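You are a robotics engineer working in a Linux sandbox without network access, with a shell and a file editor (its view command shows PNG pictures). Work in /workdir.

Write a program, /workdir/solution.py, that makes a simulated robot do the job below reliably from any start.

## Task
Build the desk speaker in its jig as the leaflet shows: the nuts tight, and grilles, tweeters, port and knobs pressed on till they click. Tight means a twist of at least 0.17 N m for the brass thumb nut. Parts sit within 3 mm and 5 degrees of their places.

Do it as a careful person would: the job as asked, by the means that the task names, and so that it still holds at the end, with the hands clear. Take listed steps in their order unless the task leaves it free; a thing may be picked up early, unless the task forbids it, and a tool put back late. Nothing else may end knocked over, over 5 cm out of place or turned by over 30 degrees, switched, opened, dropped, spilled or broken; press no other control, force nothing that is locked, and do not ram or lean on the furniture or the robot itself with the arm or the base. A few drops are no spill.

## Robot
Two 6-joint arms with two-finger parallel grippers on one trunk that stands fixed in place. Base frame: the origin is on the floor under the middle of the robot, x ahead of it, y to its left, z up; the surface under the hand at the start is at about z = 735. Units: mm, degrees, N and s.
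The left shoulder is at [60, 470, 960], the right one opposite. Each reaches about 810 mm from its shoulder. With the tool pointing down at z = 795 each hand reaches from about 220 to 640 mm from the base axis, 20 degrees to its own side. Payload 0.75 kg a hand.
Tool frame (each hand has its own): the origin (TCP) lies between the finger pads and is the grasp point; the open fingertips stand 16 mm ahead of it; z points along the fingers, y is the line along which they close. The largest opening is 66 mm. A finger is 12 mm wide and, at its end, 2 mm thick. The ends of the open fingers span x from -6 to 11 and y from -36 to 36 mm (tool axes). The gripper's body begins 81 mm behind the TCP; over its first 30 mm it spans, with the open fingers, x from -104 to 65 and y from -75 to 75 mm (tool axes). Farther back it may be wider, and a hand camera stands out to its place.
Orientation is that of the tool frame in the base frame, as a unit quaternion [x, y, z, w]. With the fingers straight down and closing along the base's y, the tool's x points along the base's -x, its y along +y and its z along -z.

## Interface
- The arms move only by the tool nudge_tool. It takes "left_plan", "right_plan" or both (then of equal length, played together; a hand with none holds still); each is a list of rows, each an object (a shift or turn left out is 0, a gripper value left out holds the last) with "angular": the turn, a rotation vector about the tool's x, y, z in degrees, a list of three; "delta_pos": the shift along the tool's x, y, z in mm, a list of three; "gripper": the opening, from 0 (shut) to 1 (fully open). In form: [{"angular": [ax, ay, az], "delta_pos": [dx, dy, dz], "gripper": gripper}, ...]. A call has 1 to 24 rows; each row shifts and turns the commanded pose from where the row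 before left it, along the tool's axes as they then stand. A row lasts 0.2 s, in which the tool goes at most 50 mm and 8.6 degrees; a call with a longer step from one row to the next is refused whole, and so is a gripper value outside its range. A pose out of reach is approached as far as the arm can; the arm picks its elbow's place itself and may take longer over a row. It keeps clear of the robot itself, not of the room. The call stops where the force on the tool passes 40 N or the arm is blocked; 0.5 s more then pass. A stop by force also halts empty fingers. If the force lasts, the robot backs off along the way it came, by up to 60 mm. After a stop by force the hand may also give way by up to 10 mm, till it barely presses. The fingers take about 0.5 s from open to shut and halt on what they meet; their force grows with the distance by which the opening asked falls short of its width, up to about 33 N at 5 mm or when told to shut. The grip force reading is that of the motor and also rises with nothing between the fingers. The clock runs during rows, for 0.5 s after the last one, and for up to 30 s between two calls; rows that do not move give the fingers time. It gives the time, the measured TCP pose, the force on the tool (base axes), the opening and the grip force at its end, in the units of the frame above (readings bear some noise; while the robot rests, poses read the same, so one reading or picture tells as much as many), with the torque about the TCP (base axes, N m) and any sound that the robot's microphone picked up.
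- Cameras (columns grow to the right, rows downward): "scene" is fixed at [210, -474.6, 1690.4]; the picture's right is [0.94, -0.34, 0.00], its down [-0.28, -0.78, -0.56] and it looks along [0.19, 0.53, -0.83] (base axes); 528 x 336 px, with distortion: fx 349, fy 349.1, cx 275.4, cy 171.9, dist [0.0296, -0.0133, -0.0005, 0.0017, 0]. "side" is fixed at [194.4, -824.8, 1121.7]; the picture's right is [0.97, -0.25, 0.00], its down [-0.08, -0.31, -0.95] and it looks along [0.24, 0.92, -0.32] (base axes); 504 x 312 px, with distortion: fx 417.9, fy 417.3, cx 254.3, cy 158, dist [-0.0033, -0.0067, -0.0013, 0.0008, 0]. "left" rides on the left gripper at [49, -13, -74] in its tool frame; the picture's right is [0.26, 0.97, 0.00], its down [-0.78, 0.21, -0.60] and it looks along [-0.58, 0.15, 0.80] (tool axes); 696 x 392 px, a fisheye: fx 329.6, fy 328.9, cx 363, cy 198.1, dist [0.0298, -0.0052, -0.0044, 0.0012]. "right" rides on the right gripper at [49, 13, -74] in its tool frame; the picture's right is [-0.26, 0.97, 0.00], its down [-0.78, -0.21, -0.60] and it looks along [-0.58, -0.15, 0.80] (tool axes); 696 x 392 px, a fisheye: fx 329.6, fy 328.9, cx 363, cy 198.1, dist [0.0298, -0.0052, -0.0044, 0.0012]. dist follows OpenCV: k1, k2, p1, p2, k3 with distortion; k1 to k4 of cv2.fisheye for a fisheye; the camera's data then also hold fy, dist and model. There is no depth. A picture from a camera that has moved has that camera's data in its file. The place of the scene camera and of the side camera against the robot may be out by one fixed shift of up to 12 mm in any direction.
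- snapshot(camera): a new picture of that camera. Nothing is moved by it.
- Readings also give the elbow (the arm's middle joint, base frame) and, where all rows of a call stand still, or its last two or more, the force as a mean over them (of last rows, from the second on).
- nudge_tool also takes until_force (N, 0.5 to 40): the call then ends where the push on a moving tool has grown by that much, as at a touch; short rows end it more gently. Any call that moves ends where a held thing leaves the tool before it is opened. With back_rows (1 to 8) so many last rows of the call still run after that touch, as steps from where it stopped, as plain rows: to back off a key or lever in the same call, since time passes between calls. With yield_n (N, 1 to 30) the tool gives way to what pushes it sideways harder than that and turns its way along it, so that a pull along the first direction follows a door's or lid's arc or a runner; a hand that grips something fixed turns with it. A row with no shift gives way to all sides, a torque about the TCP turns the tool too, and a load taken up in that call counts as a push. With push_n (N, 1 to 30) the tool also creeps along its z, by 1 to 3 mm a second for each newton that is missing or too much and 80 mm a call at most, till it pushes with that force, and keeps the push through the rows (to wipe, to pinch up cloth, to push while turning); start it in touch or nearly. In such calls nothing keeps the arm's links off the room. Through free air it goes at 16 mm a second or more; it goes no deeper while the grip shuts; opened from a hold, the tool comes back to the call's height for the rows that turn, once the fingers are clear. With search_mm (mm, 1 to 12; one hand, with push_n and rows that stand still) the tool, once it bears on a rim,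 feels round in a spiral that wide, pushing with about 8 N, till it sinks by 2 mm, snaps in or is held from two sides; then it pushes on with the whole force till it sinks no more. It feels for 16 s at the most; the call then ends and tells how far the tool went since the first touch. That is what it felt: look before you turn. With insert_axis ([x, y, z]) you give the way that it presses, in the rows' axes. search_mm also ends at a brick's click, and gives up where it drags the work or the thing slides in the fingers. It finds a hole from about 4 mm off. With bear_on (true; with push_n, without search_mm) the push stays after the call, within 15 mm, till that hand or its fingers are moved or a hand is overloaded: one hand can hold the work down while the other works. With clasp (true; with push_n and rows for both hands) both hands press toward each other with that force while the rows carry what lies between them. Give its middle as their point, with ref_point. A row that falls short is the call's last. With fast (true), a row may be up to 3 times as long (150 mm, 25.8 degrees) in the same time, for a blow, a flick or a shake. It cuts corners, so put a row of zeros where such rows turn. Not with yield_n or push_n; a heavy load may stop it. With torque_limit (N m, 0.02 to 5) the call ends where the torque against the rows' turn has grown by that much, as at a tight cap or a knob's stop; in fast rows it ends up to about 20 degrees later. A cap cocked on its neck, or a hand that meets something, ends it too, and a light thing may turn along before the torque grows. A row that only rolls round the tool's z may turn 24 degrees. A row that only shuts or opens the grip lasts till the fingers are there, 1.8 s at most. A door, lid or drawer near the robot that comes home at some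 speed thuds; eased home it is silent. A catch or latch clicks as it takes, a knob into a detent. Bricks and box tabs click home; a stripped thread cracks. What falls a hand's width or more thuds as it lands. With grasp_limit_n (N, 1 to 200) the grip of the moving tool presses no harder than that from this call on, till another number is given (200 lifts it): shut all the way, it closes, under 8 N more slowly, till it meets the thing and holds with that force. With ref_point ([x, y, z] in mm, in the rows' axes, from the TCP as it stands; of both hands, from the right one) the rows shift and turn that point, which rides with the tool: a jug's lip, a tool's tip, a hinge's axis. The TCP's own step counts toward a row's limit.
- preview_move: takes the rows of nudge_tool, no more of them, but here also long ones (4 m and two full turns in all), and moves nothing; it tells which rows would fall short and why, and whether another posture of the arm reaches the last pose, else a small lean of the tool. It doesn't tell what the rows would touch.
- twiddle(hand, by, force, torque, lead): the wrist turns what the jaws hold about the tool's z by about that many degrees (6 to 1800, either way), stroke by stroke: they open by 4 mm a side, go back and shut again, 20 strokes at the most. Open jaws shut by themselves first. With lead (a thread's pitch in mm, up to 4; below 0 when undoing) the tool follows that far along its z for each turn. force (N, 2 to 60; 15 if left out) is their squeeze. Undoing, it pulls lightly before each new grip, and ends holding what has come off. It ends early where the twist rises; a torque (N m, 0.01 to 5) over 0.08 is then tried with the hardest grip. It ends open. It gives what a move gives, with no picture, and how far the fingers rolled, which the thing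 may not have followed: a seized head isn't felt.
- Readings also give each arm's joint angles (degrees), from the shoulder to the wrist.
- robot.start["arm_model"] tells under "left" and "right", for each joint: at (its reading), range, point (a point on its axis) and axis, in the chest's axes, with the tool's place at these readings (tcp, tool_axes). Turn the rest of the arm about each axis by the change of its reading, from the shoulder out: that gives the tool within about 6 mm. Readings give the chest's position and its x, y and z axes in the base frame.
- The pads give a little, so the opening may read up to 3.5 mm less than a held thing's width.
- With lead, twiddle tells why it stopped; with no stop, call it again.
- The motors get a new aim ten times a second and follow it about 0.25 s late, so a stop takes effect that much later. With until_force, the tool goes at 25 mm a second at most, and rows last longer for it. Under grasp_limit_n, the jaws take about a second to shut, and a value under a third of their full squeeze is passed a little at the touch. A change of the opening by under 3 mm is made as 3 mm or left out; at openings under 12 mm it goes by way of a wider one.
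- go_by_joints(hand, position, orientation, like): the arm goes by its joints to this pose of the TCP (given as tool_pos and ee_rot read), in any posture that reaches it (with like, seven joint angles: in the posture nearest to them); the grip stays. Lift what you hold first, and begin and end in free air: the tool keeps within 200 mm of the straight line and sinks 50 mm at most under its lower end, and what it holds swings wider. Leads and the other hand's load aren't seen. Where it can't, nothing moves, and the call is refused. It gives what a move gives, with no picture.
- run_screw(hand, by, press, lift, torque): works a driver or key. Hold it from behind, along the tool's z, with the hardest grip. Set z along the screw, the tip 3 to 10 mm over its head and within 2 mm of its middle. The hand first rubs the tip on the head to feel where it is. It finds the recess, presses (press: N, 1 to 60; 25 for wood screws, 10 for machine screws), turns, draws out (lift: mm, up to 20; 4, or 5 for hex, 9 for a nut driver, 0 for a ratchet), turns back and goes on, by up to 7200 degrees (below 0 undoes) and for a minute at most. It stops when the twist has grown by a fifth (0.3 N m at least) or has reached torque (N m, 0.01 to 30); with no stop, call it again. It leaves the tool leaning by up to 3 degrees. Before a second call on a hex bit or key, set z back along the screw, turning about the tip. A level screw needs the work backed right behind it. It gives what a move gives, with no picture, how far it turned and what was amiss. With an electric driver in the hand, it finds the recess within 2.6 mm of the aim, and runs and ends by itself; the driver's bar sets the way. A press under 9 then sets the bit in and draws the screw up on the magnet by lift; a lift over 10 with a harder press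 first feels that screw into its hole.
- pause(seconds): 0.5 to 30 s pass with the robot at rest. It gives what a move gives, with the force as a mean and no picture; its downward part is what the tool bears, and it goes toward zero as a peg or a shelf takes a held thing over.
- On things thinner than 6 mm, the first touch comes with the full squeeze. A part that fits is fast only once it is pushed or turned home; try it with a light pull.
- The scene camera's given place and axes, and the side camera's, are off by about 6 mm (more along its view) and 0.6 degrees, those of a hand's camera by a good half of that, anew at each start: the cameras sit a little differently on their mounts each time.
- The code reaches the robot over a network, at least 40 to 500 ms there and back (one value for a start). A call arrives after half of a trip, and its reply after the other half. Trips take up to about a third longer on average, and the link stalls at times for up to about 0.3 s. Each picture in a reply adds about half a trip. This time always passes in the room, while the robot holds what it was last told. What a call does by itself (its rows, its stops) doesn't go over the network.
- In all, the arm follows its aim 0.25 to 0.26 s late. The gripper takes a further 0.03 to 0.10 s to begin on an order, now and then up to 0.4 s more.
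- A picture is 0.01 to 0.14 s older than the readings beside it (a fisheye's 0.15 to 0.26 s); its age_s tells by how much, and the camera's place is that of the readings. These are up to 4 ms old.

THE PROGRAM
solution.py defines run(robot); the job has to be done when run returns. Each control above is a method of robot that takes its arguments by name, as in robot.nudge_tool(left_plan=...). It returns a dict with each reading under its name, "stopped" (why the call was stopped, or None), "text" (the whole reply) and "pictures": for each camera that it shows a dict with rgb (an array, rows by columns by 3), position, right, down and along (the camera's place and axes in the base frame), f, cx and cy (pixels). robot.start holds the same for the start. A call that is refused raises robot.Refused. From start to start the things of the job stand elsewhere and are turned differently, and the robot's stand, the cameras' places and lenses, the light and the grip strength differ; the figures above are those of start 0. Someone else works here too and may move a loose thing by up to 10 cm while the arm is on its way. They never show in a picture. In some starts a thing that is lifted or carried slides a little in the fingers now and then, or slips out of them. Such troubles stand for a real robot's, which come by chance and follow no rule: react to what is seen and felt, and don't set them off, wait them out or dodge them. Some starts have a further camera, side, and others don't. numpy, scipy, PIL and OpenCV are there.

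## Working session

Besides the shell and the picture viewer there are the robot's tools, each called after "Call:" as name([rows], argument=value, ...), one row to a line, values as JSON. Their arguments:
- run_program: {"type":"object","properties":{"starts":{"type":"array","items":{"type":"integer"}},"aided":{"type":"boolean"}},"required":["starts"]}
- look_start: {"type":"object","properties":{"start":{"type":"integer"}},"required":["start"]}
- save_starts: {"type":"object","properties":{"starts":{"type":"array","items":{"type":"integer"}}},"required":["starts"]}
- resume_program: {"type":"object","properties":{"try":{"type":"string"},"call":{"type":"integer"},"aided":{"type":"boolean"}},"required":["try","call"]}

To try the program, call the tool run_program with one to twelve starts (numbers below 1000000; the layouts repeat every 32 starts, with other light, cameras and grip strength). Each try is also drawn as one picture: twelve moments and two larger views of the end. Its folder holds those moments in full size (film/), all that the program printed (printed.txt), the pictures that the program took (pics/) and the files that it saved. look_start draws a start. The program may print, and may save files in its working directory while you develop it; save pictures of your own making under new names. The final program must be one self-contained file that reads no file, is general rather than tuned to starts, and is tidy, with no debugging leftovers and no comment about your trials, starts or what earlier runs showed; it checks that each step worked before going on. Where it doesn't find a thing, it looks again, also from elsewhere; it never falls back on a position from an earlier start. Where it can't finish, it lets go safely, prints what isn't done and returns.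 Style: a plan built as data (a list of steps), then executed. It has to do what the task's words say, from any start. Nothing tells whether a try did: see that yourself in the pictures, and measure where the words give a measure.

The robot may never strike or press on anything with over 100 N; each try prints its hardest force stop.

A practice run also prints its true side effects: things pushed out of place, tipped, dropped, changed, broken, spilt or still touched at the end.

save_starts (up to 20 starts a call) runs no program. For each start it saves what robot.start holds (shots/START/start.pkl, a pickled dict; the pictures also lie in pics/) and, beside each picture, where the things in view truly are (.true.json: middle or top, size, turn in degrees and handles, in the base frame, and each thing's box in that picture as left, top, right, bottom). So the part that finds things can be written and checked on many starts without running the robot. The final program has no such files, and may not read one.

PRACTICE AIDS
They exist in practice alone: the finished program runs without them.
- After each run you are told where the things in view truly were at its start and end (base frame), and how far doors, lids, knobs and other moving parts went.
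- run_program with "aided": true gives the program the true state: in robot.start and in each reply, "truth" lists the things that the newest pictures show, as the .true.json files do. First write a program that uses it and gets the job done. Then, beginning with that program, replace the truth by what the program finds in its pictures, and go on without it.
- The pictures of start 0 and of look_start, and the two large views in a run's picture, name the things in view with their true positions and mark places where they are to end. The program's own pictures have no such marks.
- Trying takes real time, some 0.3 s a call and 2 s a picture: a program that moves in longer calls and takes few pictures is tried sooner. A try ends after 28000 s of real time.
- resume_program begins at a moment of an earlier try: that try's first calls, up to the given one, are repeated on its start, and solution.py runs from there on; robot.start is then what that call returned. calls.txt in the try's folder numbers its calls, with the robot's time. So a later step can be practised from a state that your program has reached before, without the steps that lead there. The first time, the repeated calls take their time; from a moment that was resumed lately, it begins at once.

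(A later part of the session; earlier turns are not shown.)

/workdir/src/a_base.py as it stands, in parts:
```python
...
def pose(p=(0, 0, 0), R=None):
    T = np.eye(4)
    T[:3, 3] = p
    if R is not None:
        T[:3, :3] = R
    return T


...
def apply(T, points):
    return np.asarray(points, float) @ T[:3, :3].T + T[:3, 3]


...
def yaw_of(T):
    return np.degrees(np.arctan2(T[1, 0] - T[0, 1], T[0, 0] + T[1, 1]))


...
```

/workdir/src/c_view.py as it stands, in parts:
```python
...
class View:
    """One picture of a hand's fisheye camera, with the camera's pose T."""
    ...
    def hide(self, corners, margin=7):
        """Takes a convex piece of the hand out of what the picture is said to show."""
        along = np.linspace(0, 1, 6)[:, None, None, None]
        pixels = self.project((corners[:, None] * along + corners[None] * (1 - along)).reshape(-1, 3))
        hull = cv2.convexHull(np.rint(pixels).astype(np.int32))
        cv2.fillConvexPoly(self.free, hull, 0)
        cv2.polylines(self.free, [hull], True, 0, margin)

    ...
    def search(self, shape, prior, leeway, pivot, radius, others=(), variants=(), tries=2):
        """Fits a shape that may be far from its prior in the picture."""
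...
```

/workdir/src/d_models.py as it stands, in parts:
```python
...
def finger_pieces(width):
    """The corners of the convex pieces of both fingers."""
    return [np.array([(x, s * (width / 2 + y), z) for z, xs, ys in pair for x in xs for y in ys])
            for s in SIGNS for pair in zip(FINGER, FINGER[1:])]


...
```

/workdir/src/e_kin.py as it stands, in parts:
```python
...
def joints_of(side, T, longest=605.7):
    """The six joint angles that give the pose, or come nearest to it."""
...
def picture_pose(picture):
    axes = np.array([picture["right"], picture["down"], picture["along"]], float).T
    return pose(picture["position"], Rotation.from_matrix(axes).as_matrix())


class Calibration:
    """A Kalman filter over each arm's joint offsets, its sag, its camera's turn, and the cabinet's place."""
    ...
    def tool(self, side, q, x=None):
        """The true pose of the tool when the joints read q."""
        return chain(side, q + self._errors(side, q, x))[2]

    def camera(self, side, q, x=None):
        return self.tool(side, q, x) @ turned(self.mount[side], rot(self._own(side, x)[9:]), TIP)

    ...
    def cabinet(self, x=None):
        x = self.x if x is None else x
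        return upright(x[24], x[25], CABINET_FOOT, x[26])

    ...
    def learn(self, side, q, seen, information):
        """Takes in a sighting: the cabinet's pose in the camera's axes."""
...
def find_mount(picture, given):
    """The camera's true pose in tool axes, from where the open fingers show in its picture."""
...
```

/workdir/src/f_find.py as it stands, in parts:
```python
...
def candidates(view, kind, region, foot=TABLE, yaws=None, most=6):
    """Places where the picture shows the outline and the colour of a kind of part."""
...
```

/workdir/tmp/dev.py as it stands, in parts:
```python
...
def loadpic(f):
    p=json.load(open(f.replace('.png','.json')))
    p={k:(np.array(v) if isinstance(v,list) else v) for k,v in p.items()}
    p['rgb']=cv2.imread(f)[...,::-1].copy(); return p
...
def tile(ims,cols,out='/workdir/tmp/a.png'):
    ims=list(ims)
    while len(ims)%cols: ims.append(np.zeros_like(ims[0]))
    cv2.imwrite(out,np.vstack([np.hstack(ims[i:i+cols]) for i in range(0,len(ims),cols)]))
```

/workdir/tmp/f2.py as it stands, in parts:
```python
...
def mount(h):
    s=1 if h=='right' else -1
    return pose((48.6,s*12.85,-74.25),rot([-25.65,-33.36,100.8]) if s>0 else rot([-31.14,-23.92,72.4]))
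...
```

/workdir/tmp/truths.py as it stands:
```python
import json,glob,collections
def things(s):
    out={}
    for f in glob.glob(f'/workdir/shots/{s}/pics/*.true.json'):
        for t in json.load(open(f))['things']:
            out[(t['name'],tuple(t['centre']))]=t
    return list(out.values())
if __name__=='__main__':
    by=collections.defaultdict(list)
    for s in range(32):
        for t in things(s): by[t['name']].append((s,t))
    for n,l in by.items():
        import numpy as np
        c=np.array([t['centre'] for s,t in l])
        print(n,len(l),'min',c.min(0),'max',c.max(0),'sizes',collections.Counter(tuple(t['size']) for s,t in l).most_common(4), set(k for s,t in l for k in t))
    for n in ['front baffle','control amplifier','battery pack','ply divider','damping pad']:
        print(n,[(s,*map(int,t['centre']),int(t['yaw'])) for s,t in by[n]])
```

```bash
cd /workdir; cat src/e_kin.py src/f_find.py; cat tmp/dev.py tmp/r1.py
```

```text
# ---------------------------------------------------------------------------------------------
# The arms' geometry, and what the cameras teach about where the hands truly are
# ---------------------------------------------------------------------------------------------

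SIDES = ("left", "right")
SHOULDER = {"left": np.array([60.0, 470.0, 960.0]), "right": np.array([60.0, -470.0, 960.0])}
UPPER_ARM, FOREARM, HAND = np.array([59.55, 0.0, 300.0]), 300.0, 199.7
LONGEST_STRETCH = 603.0
FINGERS_DOWN = np.diag([-1.0, 1.0, -1.0])


def pointing(yaw=0.0, pitch=0.0, lean=0.0):
    """Fingers down, pitched away from the camera's side, leaning along the closing line."""
    return rot_z(yaw) @ rot((lean, 0, 0)) @ rot_y(-pitch) @ FINGERS_DOWN


def chain(side, q):
    """A point on each joint's axis, the axes, and the tool's pose."""
    waist = rot_z(q[0])
    upper = waist @ rot_y(q[1])
    fore = upper @ rot_y(q[2])
    rolled = fore @ rot_z(q[3])
    bent = rolled @ rot_y(q[4])
    elbow = SHOULDER[side] + upper @ UPPER_ARM
    wrist = elbow + FOREARM * fore[:, 2]
    points = np.array([SHOULDER[side], SHOULDER[side], elbow, wrist, wrist, wrist])
    axes = np.array([UP, waist[:, 1], waist[:, 1], fore[:, 2], rolled[:, 1], bent[:, 2]])
    return points, axes, pose(wrist + HAND * bent[:, 2], bent @ rot_z(q[5]))


def wrist_of(T):
    return T[:3, 3] - HAND * T[:3, 2]


def stretch(side, T):
    return float(np.linalg.norm(wrist_of(T) - SHOULDER[side]))


def joints_of(side, T, longest=605.7):
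    """The six joint angles that give the pose, or come nearest to it."""
    w = wrist_of(T) - SHOULDER[side]
    upper, crook = np.linalg.norm(UPPER_ARM), np.arctan2(UPPER_ARM[0], UPPER_ARM[2])
    cosine = (min(w @ w, longest ** 2) - upper ** 2 - FOREARM ** 2) / (2 * upper * FOREARM)
    bend = np.arccos(np.clip(cosine, -1, 1))
    lift = np.arctan2(np.hypot(w[0], w[1]), w[2]) - np.arctan2(FOREARM * np.sin(bend), upper + FOREARM * cosine)
    arm = np.degrees([np.arctan2(w[1], w[0]), lift - crook, bend + crook])
    M = (rot_z(arm[0]) @ rot_y(arm[1] + arm[2])).T @ T[:3, :3]
    hand = np.arctan2(M[1, 2], M[0, 2]), np.arccos(np.clip(M[2, 2], -1, 1)), np.arctan2(M[2, 1], -M[2, 0])
    return np.r_[arm, np.degrees(hand)]


def jacobian(side, q, point):
    """How a point of the hand shifts (mm) and turns (degrees) for a degree of each joint."""
    points, axes, _ = chain(side, q)
    return np.vstack([np.radians(np.cross(axes, point - points)).T, axes.T])


def weight_torques(side, q):
    """The torque (N m) of the arm's own weight about each joint."""
    points, axes, tool = chain(side, q)
    centres = np.array([(points[1] + 2 * points[2]) / 3, (points[2] + points[3]) / 2, apply(tool, (-15, 0, -115))])
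    masses = np.array([0.8, 0.75, 0.9]) * (np.array([1, 2, 5]) >= np.arange(6)[:, None])
    arms = masses @ centres - masses.sum(1)[:, None] * points
    return 0.00981 * (arms[:, 0] * axes[:, 1] - arms[:, 1] * axes[:, 0])


def picture_pose(picture):
    axes = np.array([picture["right"], picture["down"], picture["along"]], float).T
    return pose(picture["position"], Rotation.from_matrix(axes).as_matrix())


class Calibration:
    """A Kalman filter over each arm's joint offsets, its sag, its camera's turn, and the cabinet's place."""

    ARM_DOUBT = [2.0, 1.5, 2.0, 2.0, 2.0, 2.0, 0.12, 0.2, 1.0, 0.3, 0.3, 0.3]
    MISFIT = np.diag(np.square([0.7, 0.7, 0.7, 0.15, 0.15, 0.15]))
    USUAL_TORQUES = np.array([7.5, 3.5, 0.15])

    def __init__(self):
        self.x = np.zeros(27)
        self.P = np.diag(np.square(self.ARM_DOUBT * 2 + [30.0, 30.0, 5.0]))
        self.mount = {}

    def _own(self, side, x=None):
        return (self.x if x is None else x)[12 * SIDES.index(side):][:12]

    def _errors(self, side, q, x=None):
        own = self._own(side, x)
        errors = own[:6].copy()
        errors[[1, 2, 4]] += own[6:9] * (weight_torques(side, q)[[1, 2, 4]] - self.USUAL_TORQUES)
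        return errors

    def tool(self, side, q, x=None):
        """The true pose of the tool when the joints read q."""
        return chain(side, q + self._errors(side, q, x))[2]

    def camera(self, side, q, x=None):
        return self.tool(side, q, x) @ turned(self.mount[side], rot(self._own(side, x)[9:]), TIP)

    def joints(self, side, T):
        """What the joints read when the tool is truly at T."""
        true = joints_of(side, T, LONGEST_STRETCH)
        return true - self._errors(side, true - self._errors(side, true))

    def cabinet(self, x=None):
        x = self.x if x is None else x
        return upright(x[24], x[25], CABINET_FOOT, x[26])

    def _sighting(self, side, q, x, seen):
        camera = self.camera(side, q, x)
        return twist_between(self.cabinet(x), camera @ seen, camera[:3, 3])

    def _slopes(self, side, q, x, seen):
        now = self._sighting(side, q, x, seen)
        H = np.zeros((6, 27))
        for i in [*range(12 * SIDES.index(side), 12 * SIDES.index(side) + 12), 24, 25, 26]:
            H[:, i] = (self._sighting(side, q, x + 0.01 * np.eye(27)[i], seen) - now) * 100
        return now, H

    def doubt(self, side, q):
        """The covariance of where the cabinet shows, as a twist about the camera."""
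        H = self._slopes(side, q, self.x, inv(self.camera(side, q)) @ self.cabinet())[1]
        return H @ self.P @ H.T + self.MISFIT

    def learn(self, side, q, seen, information):
        """Takes in a sighting: the cabinet's pose in the camera's axes."""
        noise = np.linalg.inv(information + 1e-3 * np.eye(6)) + self.MISFIT
        x = self.x
        for _ in range(3):
            miss, H = self._slopes(side, q, x, seen)
            gain = self.P @ H.T @ np.linalg.inv(H @ self.P @ H.T + noise)
            x = self.x + gain @ (H @ (x - self.x) - miss)
        self.x, self.P = x, self.P - gain @ H @ self.P


def find_mount(picture, given):
    """The camera's true pose in tool axes, from where the open fingers show in its picture."""
    view, fingers = View(picture, given), FingerOutline(FULL_OPENING)
    starts = [pose((x, y, z)) for x in (0, -4, 4) for y in (0, -3, 3) for z in (-2, 2)]
    fits = [view.fit(fingers, start, [2.5, 2.5, 2.5, 0.25, 0.25, 0.25], view.eye, (), (12, 8, 5, 3, 2), pose())
            for start in starts]
    best = max(fits, key=lambda fit: fit.share)
    return inv(best.T) @ given, best.share

# ---------------------------------------------------------------------------------------------
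# Finding parts in a picture
# ---------------------------------------------------------------------------------------------

class Plan:
    """A picture redrawn from above for one height, with the direction of its edges."""

    def __init__(self, view, z, region, step):
        (x0, x1), (y0, y1) = region
        self.origin, self.step = np.array([x0, y0]), step
        columns, rows = int((x1 - x0) / step / 8) + 1, int((y1 - y0) / step / 8) + 1
        x, y = np.meshgrid(x0 + step * (8 * np.arange(columns) + 3.5), y0 + step * (8 * np.arange(rows) + 3.5))
        pixels = view.project(np.dstack([x, y, z + 0 * x])).astype(np.float32)
        pixels = cv2.resize(pixels, (8 * columns, 8 * rows), interpolation=cv2.INTER_LINEAR)
        self.image = cv2.GaussianBlur(cv2.remap(view.image, pixels, None, cv2.INTER_LINEAR), (0, 0), 0.7)
        self.shown = cv2.erode(cv2.remap(view.free, pixels, None, cv2.INTER_NEAREST), np.ones((3, 3)))
        dx, dy = (cv2.Sobel(self.image, cv2.CV_32F, a, 1 - a) / 8 for a in (1, 0))
        xx, xy, yy = (dx * dx).sum(2), (dx * dy).sum(2), (dy * dy).sum(2)
        faint = np.square(0.018 * (np.linalg.norm(self.image, axis=2) + 60))
        self.field = [part * self.shown / (xx + yy + faint) for part in (xx - yy, 2 * xy)]

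    def outline_scores(self, size, yaw):
        """How well an outline of this size and turn matches the edges about each place."""
        if len(size) == 1:
            normal = np.linspace(0, 2 * np.pi, 90, False)
            points = size[0] / 2 * np.c_[np.cos(normal), np.sin(normal)]
        else:
            a, b = (np.arange(-length / 2 + 1, length / 2, 1.0) for length in size)
            points = np.vstack([np.c_[a, 0 * a + s * size[1] / 2] for s in SIGNS]
                               + [np.c_[0 * b + s * size[0] / 2, b] for s in SIGNS]) @ rot_z(yaw)[:2, :2].T
            normal = np.radians(yaw + np.r_[np.full(2 * len(a), 90), np.zeros(2 * len(b))])
        cells = np.rint(points / self.step).astype(int)
        half = np.abs(cells).max()
        total = 0
        for field, weights in zip(self.field, (np.cos(2 * normal), np.sin(2 * normal))):
            kernel = np.zeros((2 * half + 1, 2 * half + 1), np.float32)
            np.add.at(kernel, (cells[:, 1] + half, cells[:, 0] + half), weights / len(points))
            total = total + cv2.filter2D(field, -1, kernel, borderType=cv2.BORDER_CONSTANT)
        return total


def colour_gap(seen, expected):
    """How unlike two colours are: hue counts for much, brightness for little."""
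    a, b = np.log(seen + 25), np.log(expected + 25)
    light = (a - b).mean(-1)
    hue = np.linalg.norm(a - b - light[..., None], axis=-1)
    vivid = np.linalg.norm(b - b.mean(-1, keepdims=True), axis=-1)
    return np.hypot(hue / (0.22 + 0.55 * vivid), light / 0.9)


def white_balance(view):
    """The gains that make the table look grey."""
    colours = view.image[::4, ::4][view.free[::4, ::4] > 0]
    dull = colours[(np.ptp(colours, axis=1) < 0.16 * colours.max(1)) & (colours.mean(1) > 70)]
    return np.array(GREY) / np.median(dull, 0) if len(dull) > 200 else np.ones(3)


def likeness(view, shape, T, others=()):
    """The share of the shape's pixels in sight that have its colours, and the share in sight."""
    ends = np.array([shape.low, shape.high])
    corners = view.project(apply(T, [(x, y, z) for x in ends[:, 0] for y in ends[:, 1] for z in ends[:, 2]]))
    pixels = np.dstack(np.meshgrid(*np.linspace(corners.min(0), corners.max(0), 28).T)).reshape(-1, 2)
    rays = view.rays(pixels)
    whole = np.isfinite(shape.cast(apply(inv(T), view.eye), rays @ T[:3, :3])[0])
    _, colours, which = cast_scene([(shape, T), *others], view.eye, rays)
    shown = (which == 0) & view.shows(pixels)
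    if shown.sum() < 5:
        return 0.0, 0.0
    gaps = colour_gap(view.sample(pixels[shown])[:, :] * white_balance(view), colours[shown])
    return float(np.mean(1 / (1 + gaps ** 4))), shown.sum() / whole.sum()


def candidates(view, kind, region, foot=TABLE, yaws=None, most=6):
    """Places where the picture shows the outline and the colour of a kind of part."""
    step = 3.0 if kind.radius > 100 else 1.5
    plan = Plan(view, foot + kind.level, region, step)
    inner = max(3, int(0.6 * min(kind.size) / step))
    fitting = colour_gap(cv2.blur(plan.image, (inner, inner)) * white_balance(view), kind.colour) < 1.6
    if not (fitting & (plan.shown > 0)).any():
        return []
    if yaws is None:
        yaws = [0] if kind.round else np.arange(0, 180, max(3, 300 / kind.radius))
    scores = np.array([plan.outline_scores(kind.size, yaw) for yaw in yaws])
    best = scores.max(0) * fitting
    apart = 2 * int(max(8, min(kind.size) / 3) / step) + 1
    peaks = np.argwhere((best == cv2.dilate(best, np.ones((apart, apart)))) & (best > 0.2))
    peaks = peaks[np.argsort(-best[tuple(peaks.T)])[:most]]
    return [(best[v, u], upright(*(plan.origin + step * np.array([u, v])), foot, yaws[scores[:, v, u].argmax()]))
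            for v, u in peaks]
import sys,glob,pickle,json,time
for f in sorted(glob.glob('/workdir/src/[a-z]_*.py')): exec(compile(open(f).read(),f,'exec'))
np.set_printoptions(suppress=True,precision=2,linewidth=200)
def loadpic(f):
    p=json.load(open(f.replace('.png','.json')))
    p={k:(np.array(v) if isinstance(v,list) else v) for k,v in p.items()}
    p['rgb']=cv2.imread(f)[...,::-1].copy(); return p
def campose(p): return pose(p['position'],Rotation.from_matrix(np.array([p['right'],p['down'],p['along']]).T).as_matrix())
def overlay(view,things,s=2,box=None,others=(),gamma=.8,rgb=None):
    im=view.image if rgb is None else rgb
    im=(255*(np.clip(im,0,255)/255.)**gamma*np.where(view.free,1,.8)[...,None]).astype(np.uint8)[...,::-1]
    x0,y0,x1,y1=box or (0,0,*view.size)
    z=cv2.warpAffine(im,np.array([[s,0,-x0*s],[0,s,-y0*s]],float),(int((x1-x0)*s),int((y1-y0)*s)),flags=cv2.INTER_CUBIC)
    for i,(sh,T) in enumerate(things):
        rows,st=sh.seen(view,T,[t for j,t in enumerate(things) if j!=i]+list(others),most=5000)
        if not len(rows): continue
        px,n=view.normals(apply(T,rows[:,:3]),rows[:,3:6]@T[:3,:3].T); off,m=view.edge_offsets(px,n,st,2)
        for p,o,k in zip(px,off,m): cv2.circle(z,tuple(np.rint((p-[x0,y0])*s*16).astype(int)),14,(0,255,0) if abs(o)<1 and k>.02 else (255,0,255),-1,cv2.LINE_AA,4)
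    return z
def tile(ims,cols,out='/workdir/tmp/a.png'):
    ims=list(ims)
    while len(ims)%cols: ims.append(np.zeros_like(ims[0]))
    cv2.imwrite(out,np.vstack([np.hstack(ims[i:i+cols]) for i in range(0,len(ims),cols)]))
from dev import *
from truths import things
def reading(r,h): return pose(r[h+'_tool_pos'],Rotation.from_quat(r[h+'_ee_rot']).as_matrix())
def mk(cal,h,p,q,w=66):
    v=View(p,cal.camera(h,q)); tool=cal.tool(h,q)
    for c in finger_pieces(w): v.hide(apply(tool,c))
    return v
ALL={}
ims=[]
for s in (0,5,16,2,9,23):
    st=pickle.load(open(f'../shots/{s}/start.pkl','rb')); cal=Calibration(); given={}
    fs=[f for f in sorted(glob.glob(f'../runs/007_start{s}/pics/*.png')) if '000_' not in f][:10]
    for h in SIDES:
        given[h]=inv(reading(st,h))@picture_pose(st['pictures'][h]); t=time.time()
        cal.mount[h],sh=find_mount(st['pictures'][h],given[h]); m2,sh2=find_mount(loadpic([f for f in fs if h in f][0]),given[h])
        print(s,h,'%.2f %.2f'%(sh,sh2),twist_between(given[h],cal.mount[h],TIP),twist_between(m2,cal.mount[h],TIP),'%.2f'%(time.time()-t))
    P=[]
    for f in fs:
        h='left' if 'left' in f else 'right'; p=loadpic(f); P.append((h,p,joints_of(h,picture_pose(p)@inv(given[h]))))
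    h,p,q=P[4]; v=mk(cal,h,p,q); t=time.time()
    c=candidates(v,CABINET,((250,750),(-300,400)),yaws=np.arange(-21,22,3),most=3); print([(round(float(a),2),T[:2,3],yaw_of(T)) for a,T in c],time.time()-t)
    cal.x[24:]=*c[0][1][:2,3],yaw_of(c[0][1])
    for k in (4,6,0,2,5,7,9,8,1,3):
        h,p,q=P[k]; v=mk(cal,h,p,q); T=cal.cabinet(); D=cal.doubt(h,q)
        f=v.search(CABINET.shape,T,[12,12,12,4,4,4],v.eye,40)
        ok=f.share>.55 and f.count>80
        if s in(0,23): print('  ',k,h,'%.2f %d'%(f.share,f.count),twist_between(T,f.T,v.eye),np.sqrt(np.diag(D)))
        if ok: cal.learn(h,q,inv(v.T)@f.T,f.information)
        if s==5 and k in(4,7): ims.append(overlay(v,[(CABINET.shape,f.T)],1))
    B=[t for t in things(s) if t['name']=='front baffle'][0]['centre']
    print(cal.x[:12],cal.x[12:24],cal.x[24:]-[B[0]+70,B[1]-328,0],np.sqrt(np.diag(cal.P))[24:],sep='\n')
    ALL[s]=(cal,[(h,{k:v for k,v in p.items()},q) for h,p,q in P])
pickle.dump({s:(c.x,c.P,c.mount,P) for s,(c,P) in ALL.items()},open('sv.pkl','wb'))
for f,w in(('144',40),('149',0)):
    cal,_=ALL[0]; p=loadpic(f'../runs/005_start0/pics/{f}_left.png'); v=mk(cal,'left',p,P[0][2],w); v.image=np.where(v.free[...,None],v.image,v.image*[1,1,1]+[0,0,90]); ims.append(overlay(v,[],1))
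tile(ims,2)
```

View /workdir/start0/pics/000_scene.png

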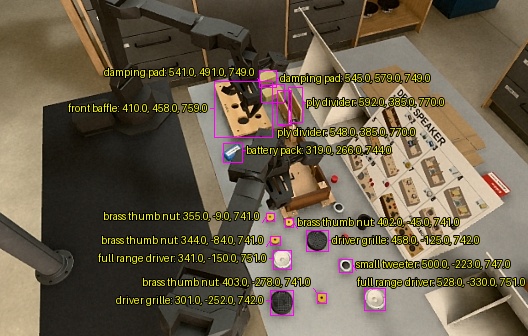

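```bash
cd /workdir; cat solution.py; cat tmp/truths.py; ls runs/007_start0 runs/007_start0/pics | head -80; cat shots/0/pics/000_scene.true.json | head -c 3000
```

```text
import numpy as np, time, pickle
from scipy.spatial.transform import Rotation as Rot
np.set_printoptions(suppress=True,precision=2,linewidth=200)
DOWN=np.diag([-1.,1,-1])
def Rz(a): c,s=np.cos(np.radians(a)),np.sin(np.radians(a)); return np.array([[c,-s,0],[s,c,0],[0,0,1]])
def Ry(a): c,s=np.cos(np.radians(a)),np.sin(np.radians(a)); return np.array([[c,0,s],[0,1,0],[-s,0,c]])
def ori(yaw=0,pitch=0): return Rz(yaw)@Ry(-pitch)@DOWN
SH={'left':np.array([60,470,960.]),'right':np.array([60,-470,960.])}
SG={'left':np.array([-1,1,1,-1,1,-1]),'right':np.ones(6)}
def fk(h,a):
    R=Rz(a[0])@Ry(a[1]); p=SH[h]+R@[59.55,0,300]; R=R@Ry(a[2]); p=p+R@[0,0,300]
    R=R@Rz(a[3])@Ry(a[4])@Rz(a[5]); return p+199.7*R[:,2],R
def ik(h,p,R):
    w=np.array(p)-199.7*R[:,2]-SH[h]; a1=np.degrees(np.arctan2(w[1],w[0])); r=np.hypot(w[0],w[1]); d=np.linalg.norm(w)
    U=np.hypot(59.55,300); b=np.degrees(np.arctan2(59.55,300))
    c=(d*d-U*U-9e4)/(2*U*300)
    if abs(c)>1: return None
    e=np.arccos(c); a2=np.degrees(np.arctan2(r,w[2])-np.arctan2(300*np.sin(e),U+300*c))-b; a3=np.degrees(e)+b
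    M=(Rz(a1)@Ry(a2+a3)).T@R
    return np.array([a1,a2,a3,np.degrees(np.arctan2(M[1,2],M[0,2])),np.degrees(np.arccos(M[2,2])),np.degrees(np.arctan2(M[2,1],-M[2,0]))])
class X:
    def __init__(s,robot):
        s.robot=robot; r=s.r=robot.start; s.log=[]
        s.cmd={h:s.meas(h) for h in SH}
        s.cam={}
        for h in SH:
            p=r['pictures'][h]; t,R=s.meas(h)
            s.cam[h]=(R.T@(p['position']-t),R.T@np.array([p['right'],p['down'],p['along']]).T)
    def meas(s,h): return np.array(s.r[h+'_tool_pos']),Rot.from_quat(s.r[h+'_ee_rot']).as_matrix()
    def q(s,h): return np.array(s.r[h+'_joint angles'])[[0,1,3,4,5,6]]*SG[h]
    def extra(s,r):
        return [l for l in r['text'].split('\n') if not (l.startswith(('left_','right_','chest','time','stops so far')) or 'joints allow' in l)]
    def rows(s,h,p,R,g=None,step=40,n=None):
        p0,R0=s.cmd[h]; p=np.array(p,float)
        rv=Rot.from_matrix(R0.T@R).as_rotvec()
        n=n or int(max(1,np.ceil(np.linalg.norm(p-p0)/step),np.ceil(np.degrees(np.linalg.norm(rv))/8)))
        rows=[];Rc=R0
        for i in range(n):
            rows.append({'delta_pos':list(Rc.T@(p-p0)/n),'angular':list(np.degrees(rv)/n)})
            if g is not None: rows[-1]['gripper']=g
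            Rc=Rc@Rot.from_rotvec(rv/n).as_matrix()
        s.cmd[h]=(p,R)
        return rows
    def jrows(s,h,a,g=None):
        a0=ik(h,*s.cmd[h]); rows=[]
        for i in range(1,21): rows_i=None
        ps=[fk(h,a0+(a-a0)*t) for t in np.linspace(0,1,11)]
        n=int(np.ceil(max(1,max(np.linalg.norm(u[0]-v[0])/4.5 for u,v in zip(ps,ps[1:])),max(np.degrees(Rot.from_matrix(u[1].T@v[1]).magnitude())/.8 for u,v in zip(ps,ps[1:])))))
        for i in range(1,n+1): rows+=s.rows(h,*fk(h,a0+(a-a0)*i/n),g,n=1)
        return rows
    def note(s,tag,say=False):
        r=s.r; ex=s.extra(r)
        s.log.append(dict(tag=tag,cmd=dict(s.cmd),r={k:v for k,v in r.items() if k not in('pictures','truth')}))
        if ex or say: print(tag,'t',r['time'],r['stopped'],ex)
    def play(s,plans,tag='',**kw):
        n=max(map(len,plans.values()))
        for v in plans.values(): v+=[{}]*(n-len(v))
        for i in range(0,n,24):
            r=s.r=s.robot.nudge_tool(**{h+'_plan':v[i:i+24] for h,v in plans.items()},**kw)
            if s.extra(r): break
        s.note(tag)
        if r['stopped'] or 'out of reach' in r['text']:
            for h in plans: s.cmd[h]=s.meas(h)
        return r
    def pause(s,t,tag='pause'): s.r=s.robot.pause(seconds=t); s.note(tag)
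    def go(s,h,p,R,g=None,step=40,tag='go',**kw): return s.play({h:s.rows(h,p,R,g,step)},tag,**kw)
    def goj(s,h,p,R,g=None,tag='goj'):
        a=ik(h,p,R)
        if a is None or a[2]<20 or not 8<a[4]<122 or abs(a[3])>80: print('skip',h,p,a); return None
        return s.play({h:s.jrows(h,a,g)},tag)
    def snap(s,c):
        r=s.robot.snapshot(camera=c); s.log.append(dict(snap=c,pic={k:v for k,v in r['pictures'][c].items() if k!='rgb'},r=s.log[-1].get('r') if s.log else None)); return r['pictures'][c]
    def viewpose(s,h,target,az,el,dist,up=0):
        a,e=np.radians([az,el+up]); along=np.array([np.cos(a)*np.cos(e),np.sin(a)*np.cos(e),-np.sin(e)])
        e0=np.radians(el); d=np.array([np.cos(a)*np.cos(e0),np.sin(a)*np.cos(e0),-np.sin(e0)])
        right=np.array([-np.sin(a),np.cos(a),0]); Rc=np.array([right,np.cross(along,right),along]).T
        R=Rot.from_matrix(Rc@s.cam[h][1].T).as_matrix(); return np.array(target)-dist*d-R@s.cam[h][0],R
    def view(s,h,*a,g=None,**k):
        if s.goj(h,*s.viewpose(h,*a,**k),g): return s.snap(h)
    def done(s): pickle.dump(s.log,open('log.pkl','wb'))
def run(robot):
    x=X(robot)
    B=np.array([t for t in robot.start['truth'] if t['name']=='front baffle'][0]['centre']); C=B+[70,-328,20]
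    SGN={'left':1,'right':-1}
    def both(f,tag): x.play({h:x.jrows(h,f(h))+[{},{}] for h in SH},tag)
    def mir(h,P,yaw,pit): return ik(h,np.array(P)*[1,SGN[h],1],ori(yaw*SGN[h],pit))
    try:
        both(lambda h:mir(h,(330,400,1050),0,0),'home')
        for h in SH:
            p,R=x.cmd[h]; x.r=robot.go_by_joints(hand=h,position=list(p),orientation=list(Rot.from_matrix(R).as_quat()),like=x.r[h+'_joint angles']); x.note('reset',B[1]>450)
        x.pause(.5); x.snap('left'); x.snap('right')
        both(lambda h:mir(h,(430,400,1050),0,25),'sv'); x.snap('left'); x.snap('right')
        for h in SH:
            for P,yaw,pit in (((330,120,1050),0,0),((440,130,1050),0,25),((400,200,980),-60,10)):
                x.goj(h,*fk(h,mir(h,P,yaw,pit))); x.pause(.5); x.snap(h)
            x.goj(h,*fk(h,mir(h,(330,400,1000),0,0)))
        if B[1]>450 and B[0]==410:
            x.goj('right',[500,-230,1000],ori(0,50))
            for tgt,az,el,d in (((794,-228,921),15,5,125),((794,-228,921),20,8,110),((685,-228,785),15,35,130)):
                p,R=x.viewpose('right',tgt,az,el,d+70,up=-15); x.goj('right',p,R)
                if x.goj('right',*x.viewpose('right',tgt,az,el,d,up=-15)): x.pause(.5); x.snap('right')
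                x.goj('right',p,R)
            x.goj('right',[450,-300,1000],ori(0,20)); x.goj('right',*fk('right',mir('right',(330,400,1000),0,0)))
        rng=np.random.default_rng(int(B[0]*7+B[1]))
        for d,az in zip((300,380,450,510,550,575,590),rng.uniform(-25,5,7)):
            pit=rng.uniform(0,35) if d>400 else 0; R=ori(az+rng.uniform(-50,50),pit); z=890; wz=z-199.7*R[2,2]-960
            p=SH['left']+Rz(az)@[np.sqrt(d*d-wz*wz),0,wz]+199.7*R[:,2]
            if p[0]>610: continue
            a={'left':ik('left',p,R),'right':ik('right',p*[1,-1,1],np.diag([1,-1,1])@R@np.diag([1,-1,1]))}
            both(lambda h:a[h],'arrive')
            for k in range(2):
                s=np.array([1,1,-1,1,1,1])*rng.choice([-1,1],6)*1.6; s[1:3]=np.array([1.8,-1.5 if k else 1.5])
                for sg in (1,-1,1) if k==0 else (-1,1):
                    for h in SH: pass
                    x.play({h:sum((x.jrows(h,ik(h,*x.cmd[h])*(1-f)+f*(a[h]+sg*s)) for f in (.4,.6,.75,1)),[])+[{}] for h in SH},'edge')
        both(lambda h:mir(h,(330,400,1000),0,0),'home')
        h='left'
        for pit in (0,28):
            P=B+[25,-40,5+14]; R=ori(0,pit)
            x.goj(h,P+[0,0,90],R,0); x.go(h,P+[0,0,25],R,step=15); x.pause(.5); x.snap(h)
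            for k in range(14):
                x.go(h,P+[0,0,20-4*k],R,step=2,tag='press'); r=x.r
                if k%2: x.pause(.5,'hold'); x.snap(h)
                if r['stopped'] or r['left_force'][2]>24: break
            x.go(h,P+[0,0,90],R,step=15)
    finally: x.done()
import json,glob,collections
def things(s):
    out={}
    for f in glob.glob(f'/workdir/shots/{s}/pics/*.true.json'):
        for t in json.load(open(f))['things']:
            out[(t['name'],tuple(t['centre']))]=t
    return list(out.values())
if __name__=='__main__':
    by=collections.defaultdict(list)
    for s in range(32):
        for t in things(s): by[t['name']].append((s,t))
    for n,l in by.items():
        import numpy as np
        c=np.array([t['centre'] for s,t in l])
        print(n,len(l),'min',c.min(0),'max',c.max(0),'sizes',collections.Counter(tuple(t['size']) for s,t in l).most_common(4), set(k for s,t in l for k in t))
    for n in ['front baffle','control amplifier','battery pack','ply divider','damping pad']:
        print(n,[(s,*map(int,t['centre']),int(t['yaw'])) for s,t in by[n]])
runs/007_start0:
calls.txt
film
film.png
log.pkl
pics
printed.txt
solution.py

runs/007_start0/pics:
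000_left.json
000_left.png
000_right.json
000_right.png
000_scene.json
000_scene.png
000_side.json
000_side.png
006_left.json
006_left.png
007_right.json
007_right.png
009_left.json
009_left.png
010_right.json
010_right.png
014_left.json
014_left.png
017_left.json
017_left.png
021_left.json
021_left.png
026_right.json
026_right.png
029_right.json
029_right.png
033_right.json
033_right.png
039_right.json
039_right.png
044_right.json
044_right.png
050_right.json
050_right.png
090_left.json
090_left.png
095_left.json
095_left.png
099_left.json
099_left.png
104_left.json
104_left.png
111_left.json
111_left.png
116_left.json
116_left.png
120_left.json
120_left.png
125_left.json
125_left.png
129_left.json
129_left.png
{"time_s": 0.0, "things": [{"name": "battery pack", "centre": [319.0, 266.0, 744.0], "size": [66.0, 37.0, 19.0], "yaw": 20.0, "tilt": 0, "foot_top_z": [735.0, 754.0], "box": [223, 143, 242, 162]}, {"name": "control amplifier", "centre": [321.0, 65.0, 775.0], "size": [56.0, 44.0, 81.0], "yaw": -80.0, "tilt": 0, "foot_top_z": [735.0, 816.0]}, {"name": "ply divider", "centre": [548.0, 385.0, 770.0], "size": [121.0, 6.0, 60.0], "yaw": -90.0, "tilt": 0, "foot_top_z": [740.0, 800.0], "box": [277, 90, 291, 124]}, {"name": "damping pad", "centre": [545.0, 579.0, 749.0], "size": [46.0, 78.0, 28.0], "yaw": 102.0, "tilt": 0, "foot_top_z": [735.0, 763.0], "box": [259, 70, 276, 87]}, {"name": "ply divider", "centre": [592.0, 385.0, 770.0], "size": [121.0, 6.0, 60.0], "yaw": -90.0, "tilt": 0, "foot_top_z": [740.0, 800.0], "box": [288, 87, 302, 122]}, {"name": "damping pad", "centre": [541.0, 491.0, 749.0], "size": [46.0, 78.0, 28.0], "yaw": -81.0, "tilt": 0, "foot_top_z": [735.0, 763.0], "box": [261, 84, 284, 102]}, {"name": "front baffle", "centre": [410.0, 458.0, 759.0], "size":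 [280.0, 140.0, 9.0], "yaw": -90.0, "tilt": 0, "foot_top_z": [755.0, 764.0], "box": [214, 81, 272, 137]}, {"name": "full range driver", "centre": [528.0, -330.0, 751.0], "size": [51.0, 51.0, 31.0], "yaw": -145.0, "tilt": 0, "foot_top_z": [735.0, 766.0], "box": [364, 288, 385, 310]}, {"name": "full range driver", "centre": [341.0, -150.0, 751.0], "size": [51.0, 51.0, 31.0], "yaw": -66.0, "tilt": 0, "foot_top_z": [735.0, 766.0], "box": [273, 250, 291, 269]}, {"name": "brass thumb nut", "centre": [355.0, -9.0, 741.0], "size": [25.0, 25.0, 13.0], "yaw": -10.0, "tilt": 0, "foot_top_z": [735.0, 748.0], "box": [266, 213, 274, 221]}, {"name": "brass thumb nut", "centre": [402.0, -45.0, 741.0], "size": [25.0, 25.0, 13.0], "yaw": -98.0, "tilt": 0, "foot_top_z": [735.0, 748.0], "box": [285, 218, 293, 227]}, {"name": "brass thumb nut", "centre": [403.0, -278.0, 741.0], "size": [25.0, 25.0, 13.0], "yaw": 38.0, "tilt": 0, "foot_top_z": [735.0, 748.0], "box": [317, 293, 326, 303]}, {"name": "brass thumb nut", "centre": [344.0, -84.0, 741.0], "size": [25.0, 25.0, 13.0], "yaw": -163.0, "tilt": 0, "foot_top_z": [735.0, 748.0], "box": [270, 236, 280, 245]}, {"name": "driver grille", "centre": [301.0, -252.0, 742.0], "size": [59.0, 59.0, 15.0], "yaw": -19.0, "tilt": 0, "foot_top_z": [735.0, 750.0], "box": [270, 290, 293, 315]}, {"name": "driver grille", "centre": [458.0, -125.0, 742.0], "size": [59.0, 59.0, 15.0], "yaw": 176.0, "tilt": 0, "foot_top_z": [735.0, 750.0], "box": [306, 230, 328, 251]}, {"name": "small tweeter", "centre": [500.0, -223.0, 747.0], "size": [33.0, 33.0, 25.0], "yaw": -67.0, "tilt": 0, "foot_top_z": [735.0, 760.0], "box": [339, 259, 352, 272]}]}
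```

```bash
cd /workdir/tmp; python3 -c "
from dev import *
fs=[f for f in sorted(glob.glob('../runs/007_start5/pics/*.png')) if '000_' not in f][:10]
ims=[cv2.imread(fs[k]) for k in (0,1,4,7,6,9)]
tile(ims,2)"
```

```text
(no output)
```

View /workdir/tmp/a.png

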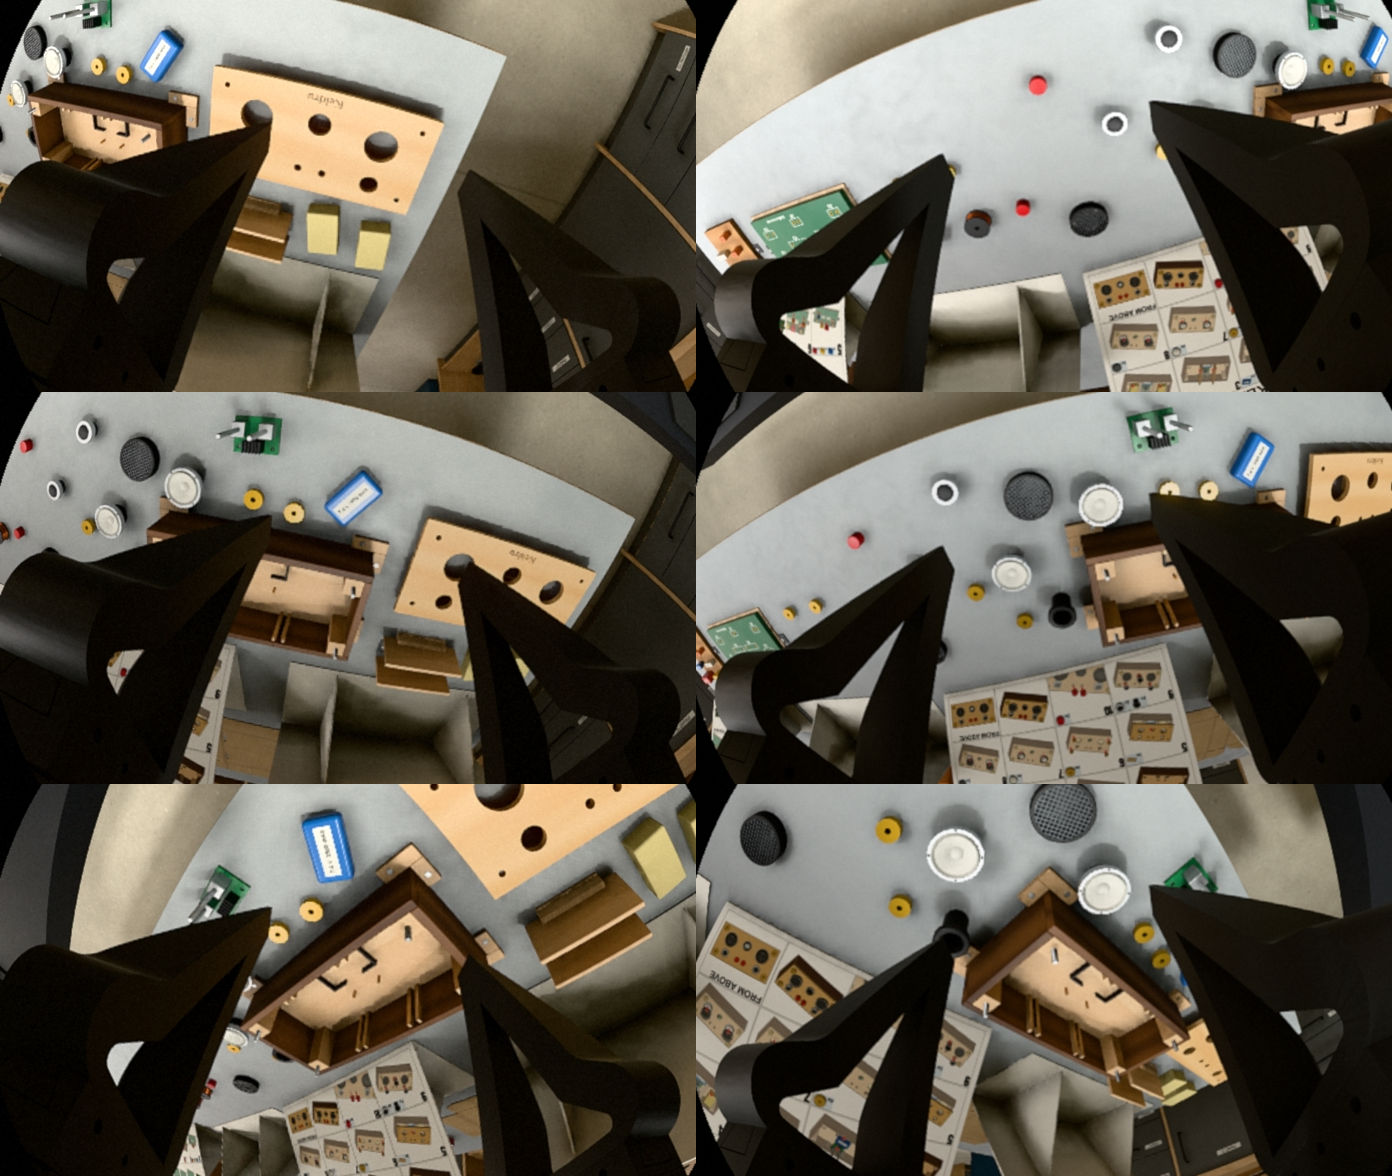

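```bash
cd /workdir/tmp; python3 -c "
from truths import things
import collections
L=collections.defaultdict(list)
for s in range(32):
    T=things(s); B=[t for t in T if t['name']=='front baffle'][0]
    L[(B['centre'][0]+70,B['centre'][1]-328)].append(s)
for k in sorted(L): print(k,L[k])
import numpy as np
for n in ['control amplifier','battery pack','damping pad','ply divider','front baffle']:
    r=[]
    for s in range(32):
        T=things(s); B=[t for t in T if t['name']=='front baffle'][0]['centre']
        r+=[(t['centre'][0]-B[0]-70,t['centre'][1]-B[1]+328,t['yaw']) for t in T if t['name']==n]
    r=np.array(r); print(n,len(r),r.min(0),r.max(0)); 
    if n in('control amplifier','battery pack'): print(sorted(r[:,2].astype(int).tolist()))
print(set(t['name'] for s in range(32) for t in things(s)))
"; cat ../runs/007_start0/calls.txt | head -8; python3 - <<'E'
import pickle
L=pickle.load(open('/workdir/runs/007_start0/log.pkl','rb'))
r=[l for l in L if l.get('tag')=='hold'][-1]['r']; print(r.keys()); print(r['text'])
E
```

```text
(430.0, 80.0) [23]
(480.0, -70.0) [16, 21]
(480.0, -20.0) [18, 27]
(480.0, 30.0) [3, 4, 8, 12, 29]
(480.0, 80.0) [1, 7, 9, 10, 11, 14, 15, 20, 22]
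(480.0, 130.0) [0, 31]
(530.0, 30.0) [5, 6, 17, 25, 26, 28, 30]
(530.0, 80.0) [2, 19]
(530.0, 130.0) [13, 24]
control amplifier 32 [-195. -187. -175.] [113. 274. 178.]
[-175, -173, -162, -146, -137, -126, -119, -119, -112, -109, -102, -101, -80, -80, -80, -64, -23, -17, 22, 30, 62, 85, 92, 95, 104, 114, 124, 143, 153, 154, 164, 178]
battery pack 32 [-203. -215. -139.] [111. 383. 180.]
[-139, -128, -120, -111, -104, -94, -81, -80, -70, -69, -54, -41, -19, -6, -6, -5, -2, 1, 20, 24, 76, 89, 95, 99, 105, 136, 147, 147, 156, 171, 177, 180]
damping pad 64 [  56.  357. -177.] [108. 481. 172.]
ply divider 64 [ 68. 255. -90.] [112. 255. -90.]
front baffle 32 [-70. 328. -90.] [-70. 328. -90.]
{'full range driver', 'control amplifier', 'brass thumb nut', 'ply divider', 'small tweeter', 'damping pad', 'front baffle', 'driver grille', 'battery pack'}
1 2.8 s nudge_tool
2 3.6 s go_by_joints
3 4.5 s go_by_joints
4 5.6 s pause
5 5.8 s snapshot
6 5.9 s snapshot
7 7.8 s nudge_tool
8 8.0 s snapshot
dict_keys(['stopped', 'text', 'time', 'left_tool_pos', 'left_ee_rot', 'left_force', 'left_mean force', 'left_torque', 'left_width', 'left_grip_force', 'left_joint angles', 'left_elbow', 'right_tool_pos', 'right_ee_rot', 'right_force', 'right_mean force', 'right_torque', 'right_width', 'right_grip_force', 'right_joint angles', 'right_elbow', 'chest position', 'chest axes'])
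time: 129.4
left_tool_pos: [441.9, 416.9, 783.2]
left_ee_rot: [0.001, 0.966, -0.003, 0.259]
left_force: [-15.7, 4.1, 28.5]
left_mean force: [-16.77, 3.84, 29.1]
left_torque: [-0.19, 0.29, -0.04]
left_width: 0.0
left_grip_force: 24.6
left_joint angles: [10.4, 18.9, 0.0, 134.7, -123.8, 5.8, 132.9]
left_elbow: [210.9, 441.9, 1224.9]
right_tool_pos: [327.7, -398.8, 994.0]
right_ee_rot: [0.0, 1.0, -0.002, -0.01]
right_force: [1.9, 0.1, -0.1]
right_mean force: [2.38, 0.52, 0.4]
right_torque: [0.05, 0.1, 0.02]
right_width: 66.0
right_grip_force: 0.1
right_joint angles: [14.9, -13.1, 0.0, 117.0, 0.1, 77.3, 14.8]
right_elbow: [50.0, -473.1, 1266.0]
chest position: [-0.4, -0.3, 959.9]
chest axes: [[1.0, 0.0, 0.0006], [0.0, 1.0, 0.0004], [-0.0006, -0.0004, 1.0]]
```

```bash
cd /workdir/tmp; cat > r2.py <<'E'
from dev import *
from truths import things
def reading(r,h): return pose(r[h+'_tool_pos'],Rotation.from_quat(r[h+'_ee_rot']).as_matrix())
def mk(cal,h,p,q,w=66):
    v=View(p,cal.camera(h,q)); tool=cal.tool(h,q)
    for c in finger_pieces(w): v.hide(apply(tool,c))
    return v
ALL={}
for s in (0,5,16,2,9,23):
    st=pickle.load(open(f'../shots/{s}/start.pkl','rb')); cal=Calibration(); given={}
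    fs=[f for f in sorted(glob.glob(f'../runs/007_start{s}/pics/*.png')) if '000_' not in f][:10]
    for h in SIDES:
        given[h]=inv(reading(st,h))@picture_pose(st['pictures'][h])
        cal.mount[h],sh=find_mount(st['pictures'][h],given[h])
    P=[]
    for f in fs:
        h='left' if 'left' in f else 'right'; p=loadpic(f); P.append((h,p,joints_of(h,picture_pose(p)@inv(given[h]))))
    t=time.time(); F=[]
    for k in (4,6,7,9):
        h,p,q=P[k]; v=mk(cal,h,p,q)
        for sc,T in candidates(v,CABINET,((250,750),(-300,400)),yaws=np.arange(-21,22,3),most=3):
            f=v.search(CABINET.shape,T,[12,12,12,4,4,4],v.eye,16); F.append((f.share*min(f.count,400),k,f))
            print(s,k,'%.2f %.2f %d'%(sc,f.share,f.count),f.T[:3,3],'%.1f'%yaw_of(f.T))
    _,k0,f=max(F,key=lambda a:a[0]); print('t',time.time()-t)
    cal.x[24:]=*f.T[:2,3],yaw_of(f.T)
    for k in [k0]+[k for k in (4,6,0,2,5,7,9,8,1,3) if k!=k0]:
        h,p,q=P[k]; v=mk(cal,h,p,q); T=cal.cabinet()
        f=v.search(CABINET.shape,T,[12,12,12,4,4,4],v.eye,40)
        ok=f.share>.55 and f.count>80
        if ok: cal.learn(h,q,inv(v.T)@f.T,f.information)
    B=[t for t in things(s) if t['name']=='front baffle'][0]['centre']
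    print(cal.x[:12],cal.x[12:24],cal.x[24:]-[B[0]+70,B[1]-328,0],sep='\n')
    ALL[s]=(cal,P)
pickle.dump({s:(c.x,c.P,c.mount,P) for s,(c,P) in ALL.items()},open('sv.pkl','wb'))
E
python3 r2.py | awk '{ if ($4+0>0.45 || NF<7 || $0 ~ /^\[/ ) print }'
```

```text
0 4 0.65 0.90 726 [470.57 130.51 730.28] -1.4
0 6 0.60 0.81 707 [473.33 132.47 733.38] -1.2
t 2.1572086811065674
[-0.19  0.15 -0.12  1.06 -1.1  -1.76 -0.03 -0.02 -0.2   0.03 -0.15 -0.04]
[ 0.95  0.13  0.06 -1.49 -2.17  0.04  0.02  0.    0.15  0.09 -0.15 -0.  ]
[3.94 1.49 0.21]
5 4 0.44 0.92 736 [543.96  37.1  740.31] -0.2
5 6 0.73 0.84 616 [535.13  36.89 731.52] -1.1
5 7 0.35 0.81 536 [547.53   6.18 732.81] -2.2
5 9 0.64 0.52 358 [535.02  -0.97 727.57] 0.3
t 2.017458438873291
[ 1.58  0.2  -0.17 -2.88  0.42  1.03  0.06  0.   -0.32  0.19 -0.21  0.01]
[-1.12  0.3  -0.66  2.86 -0.33 -3.37 -0.03 -0.   -0.35 -0.16 -0.19 -0.07]
[3.01 2.37 0.24]
16 6 0.54 0.88 709 [468.88 -68.68 732.69] -1.2
16 7 0.61 0.89 751 [492.57 -72.03 740.4 ] 0.6
16 9 0.65 0.79 620 [484.78 -75.07 733.75] 1.3
t 2.0181221961975098
[-0.27  0.32 -0.12  0.74 -1.24 -1.04  0.01 -0.   -0.41 -0.06 -0.13 -0.03]
[-1.66  0.38 -0.43  2.75  0.95 -0.45 -0.02 -0.01 -0.36 -0.11 -0.24 -0.01]
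[ 1.75 -2.25 -0.48]
2 4 0.59 0.93 810 [522.52  81.82 734.74] 3.2
2 6 0.74 0.85 666 [532.56  80.89 739.6 ] 3.7
2 9 0.78 0.85 628 [554.4   66.22 734.91] -4.8
t 1.8717947006225586
[-0.19  0.34  0.2   1.89  0.1   2.72  0.06 -0.03 -0.15 -0.01 -0.15  0.06]
[ 0.33  1.   -1.59 -0.08  1.   -4.56 -0.07 -0.03 -0.21 -0.29 -0.08 -0.1 ]
[1.03 4.47 0.3 ]
9 4 0.66 0.82 646 [470.9   90.52 730.06] 0.1
9 6 0.57 0.80 646 [472.05  88.14 730.62] 0.4
9 7 0.56 0.71 500 [479.1   73.8  733.76] -2.8
9 9 0.52 0.76 621 [488.69  78.07 737.5 ] -3.3
t 1.9049341678619385
[-0.41  0.63 -0.78  0.65 -1.56  0.15 -0.04 -0.01 -0.37 -0.04 -0.23  0.  ]
[ 0.09  0.3  -0.2  -1.61 -0.54 -2.45 -0.02 -0.03 -0.08 -0.07 -0.19 -0.06]
[ 5.22 -2.88 -0.31]
23 4 0.70 0.83 709 [453.22  78.74 740.43] 1.5
23 6 0.51 0.85 751 [445.72  84.87 732.73] 0.5
23 7 0.49 0.77 516 [442.21  53.92 726.1 ] -0.2
t 1.8752388954162598
[ 2.28  0.33 -0.55 -3.63  2.7   2.62 -0.   -0.01 -0.42  0.1  -0.28  0.05]
[-0.51 -0.    0.21  3.18 -1.98 -1.44  0.04 -0.01 -0.42 -0.   -0.17 -0.03]
[-0.48  3.25  0.82]
```

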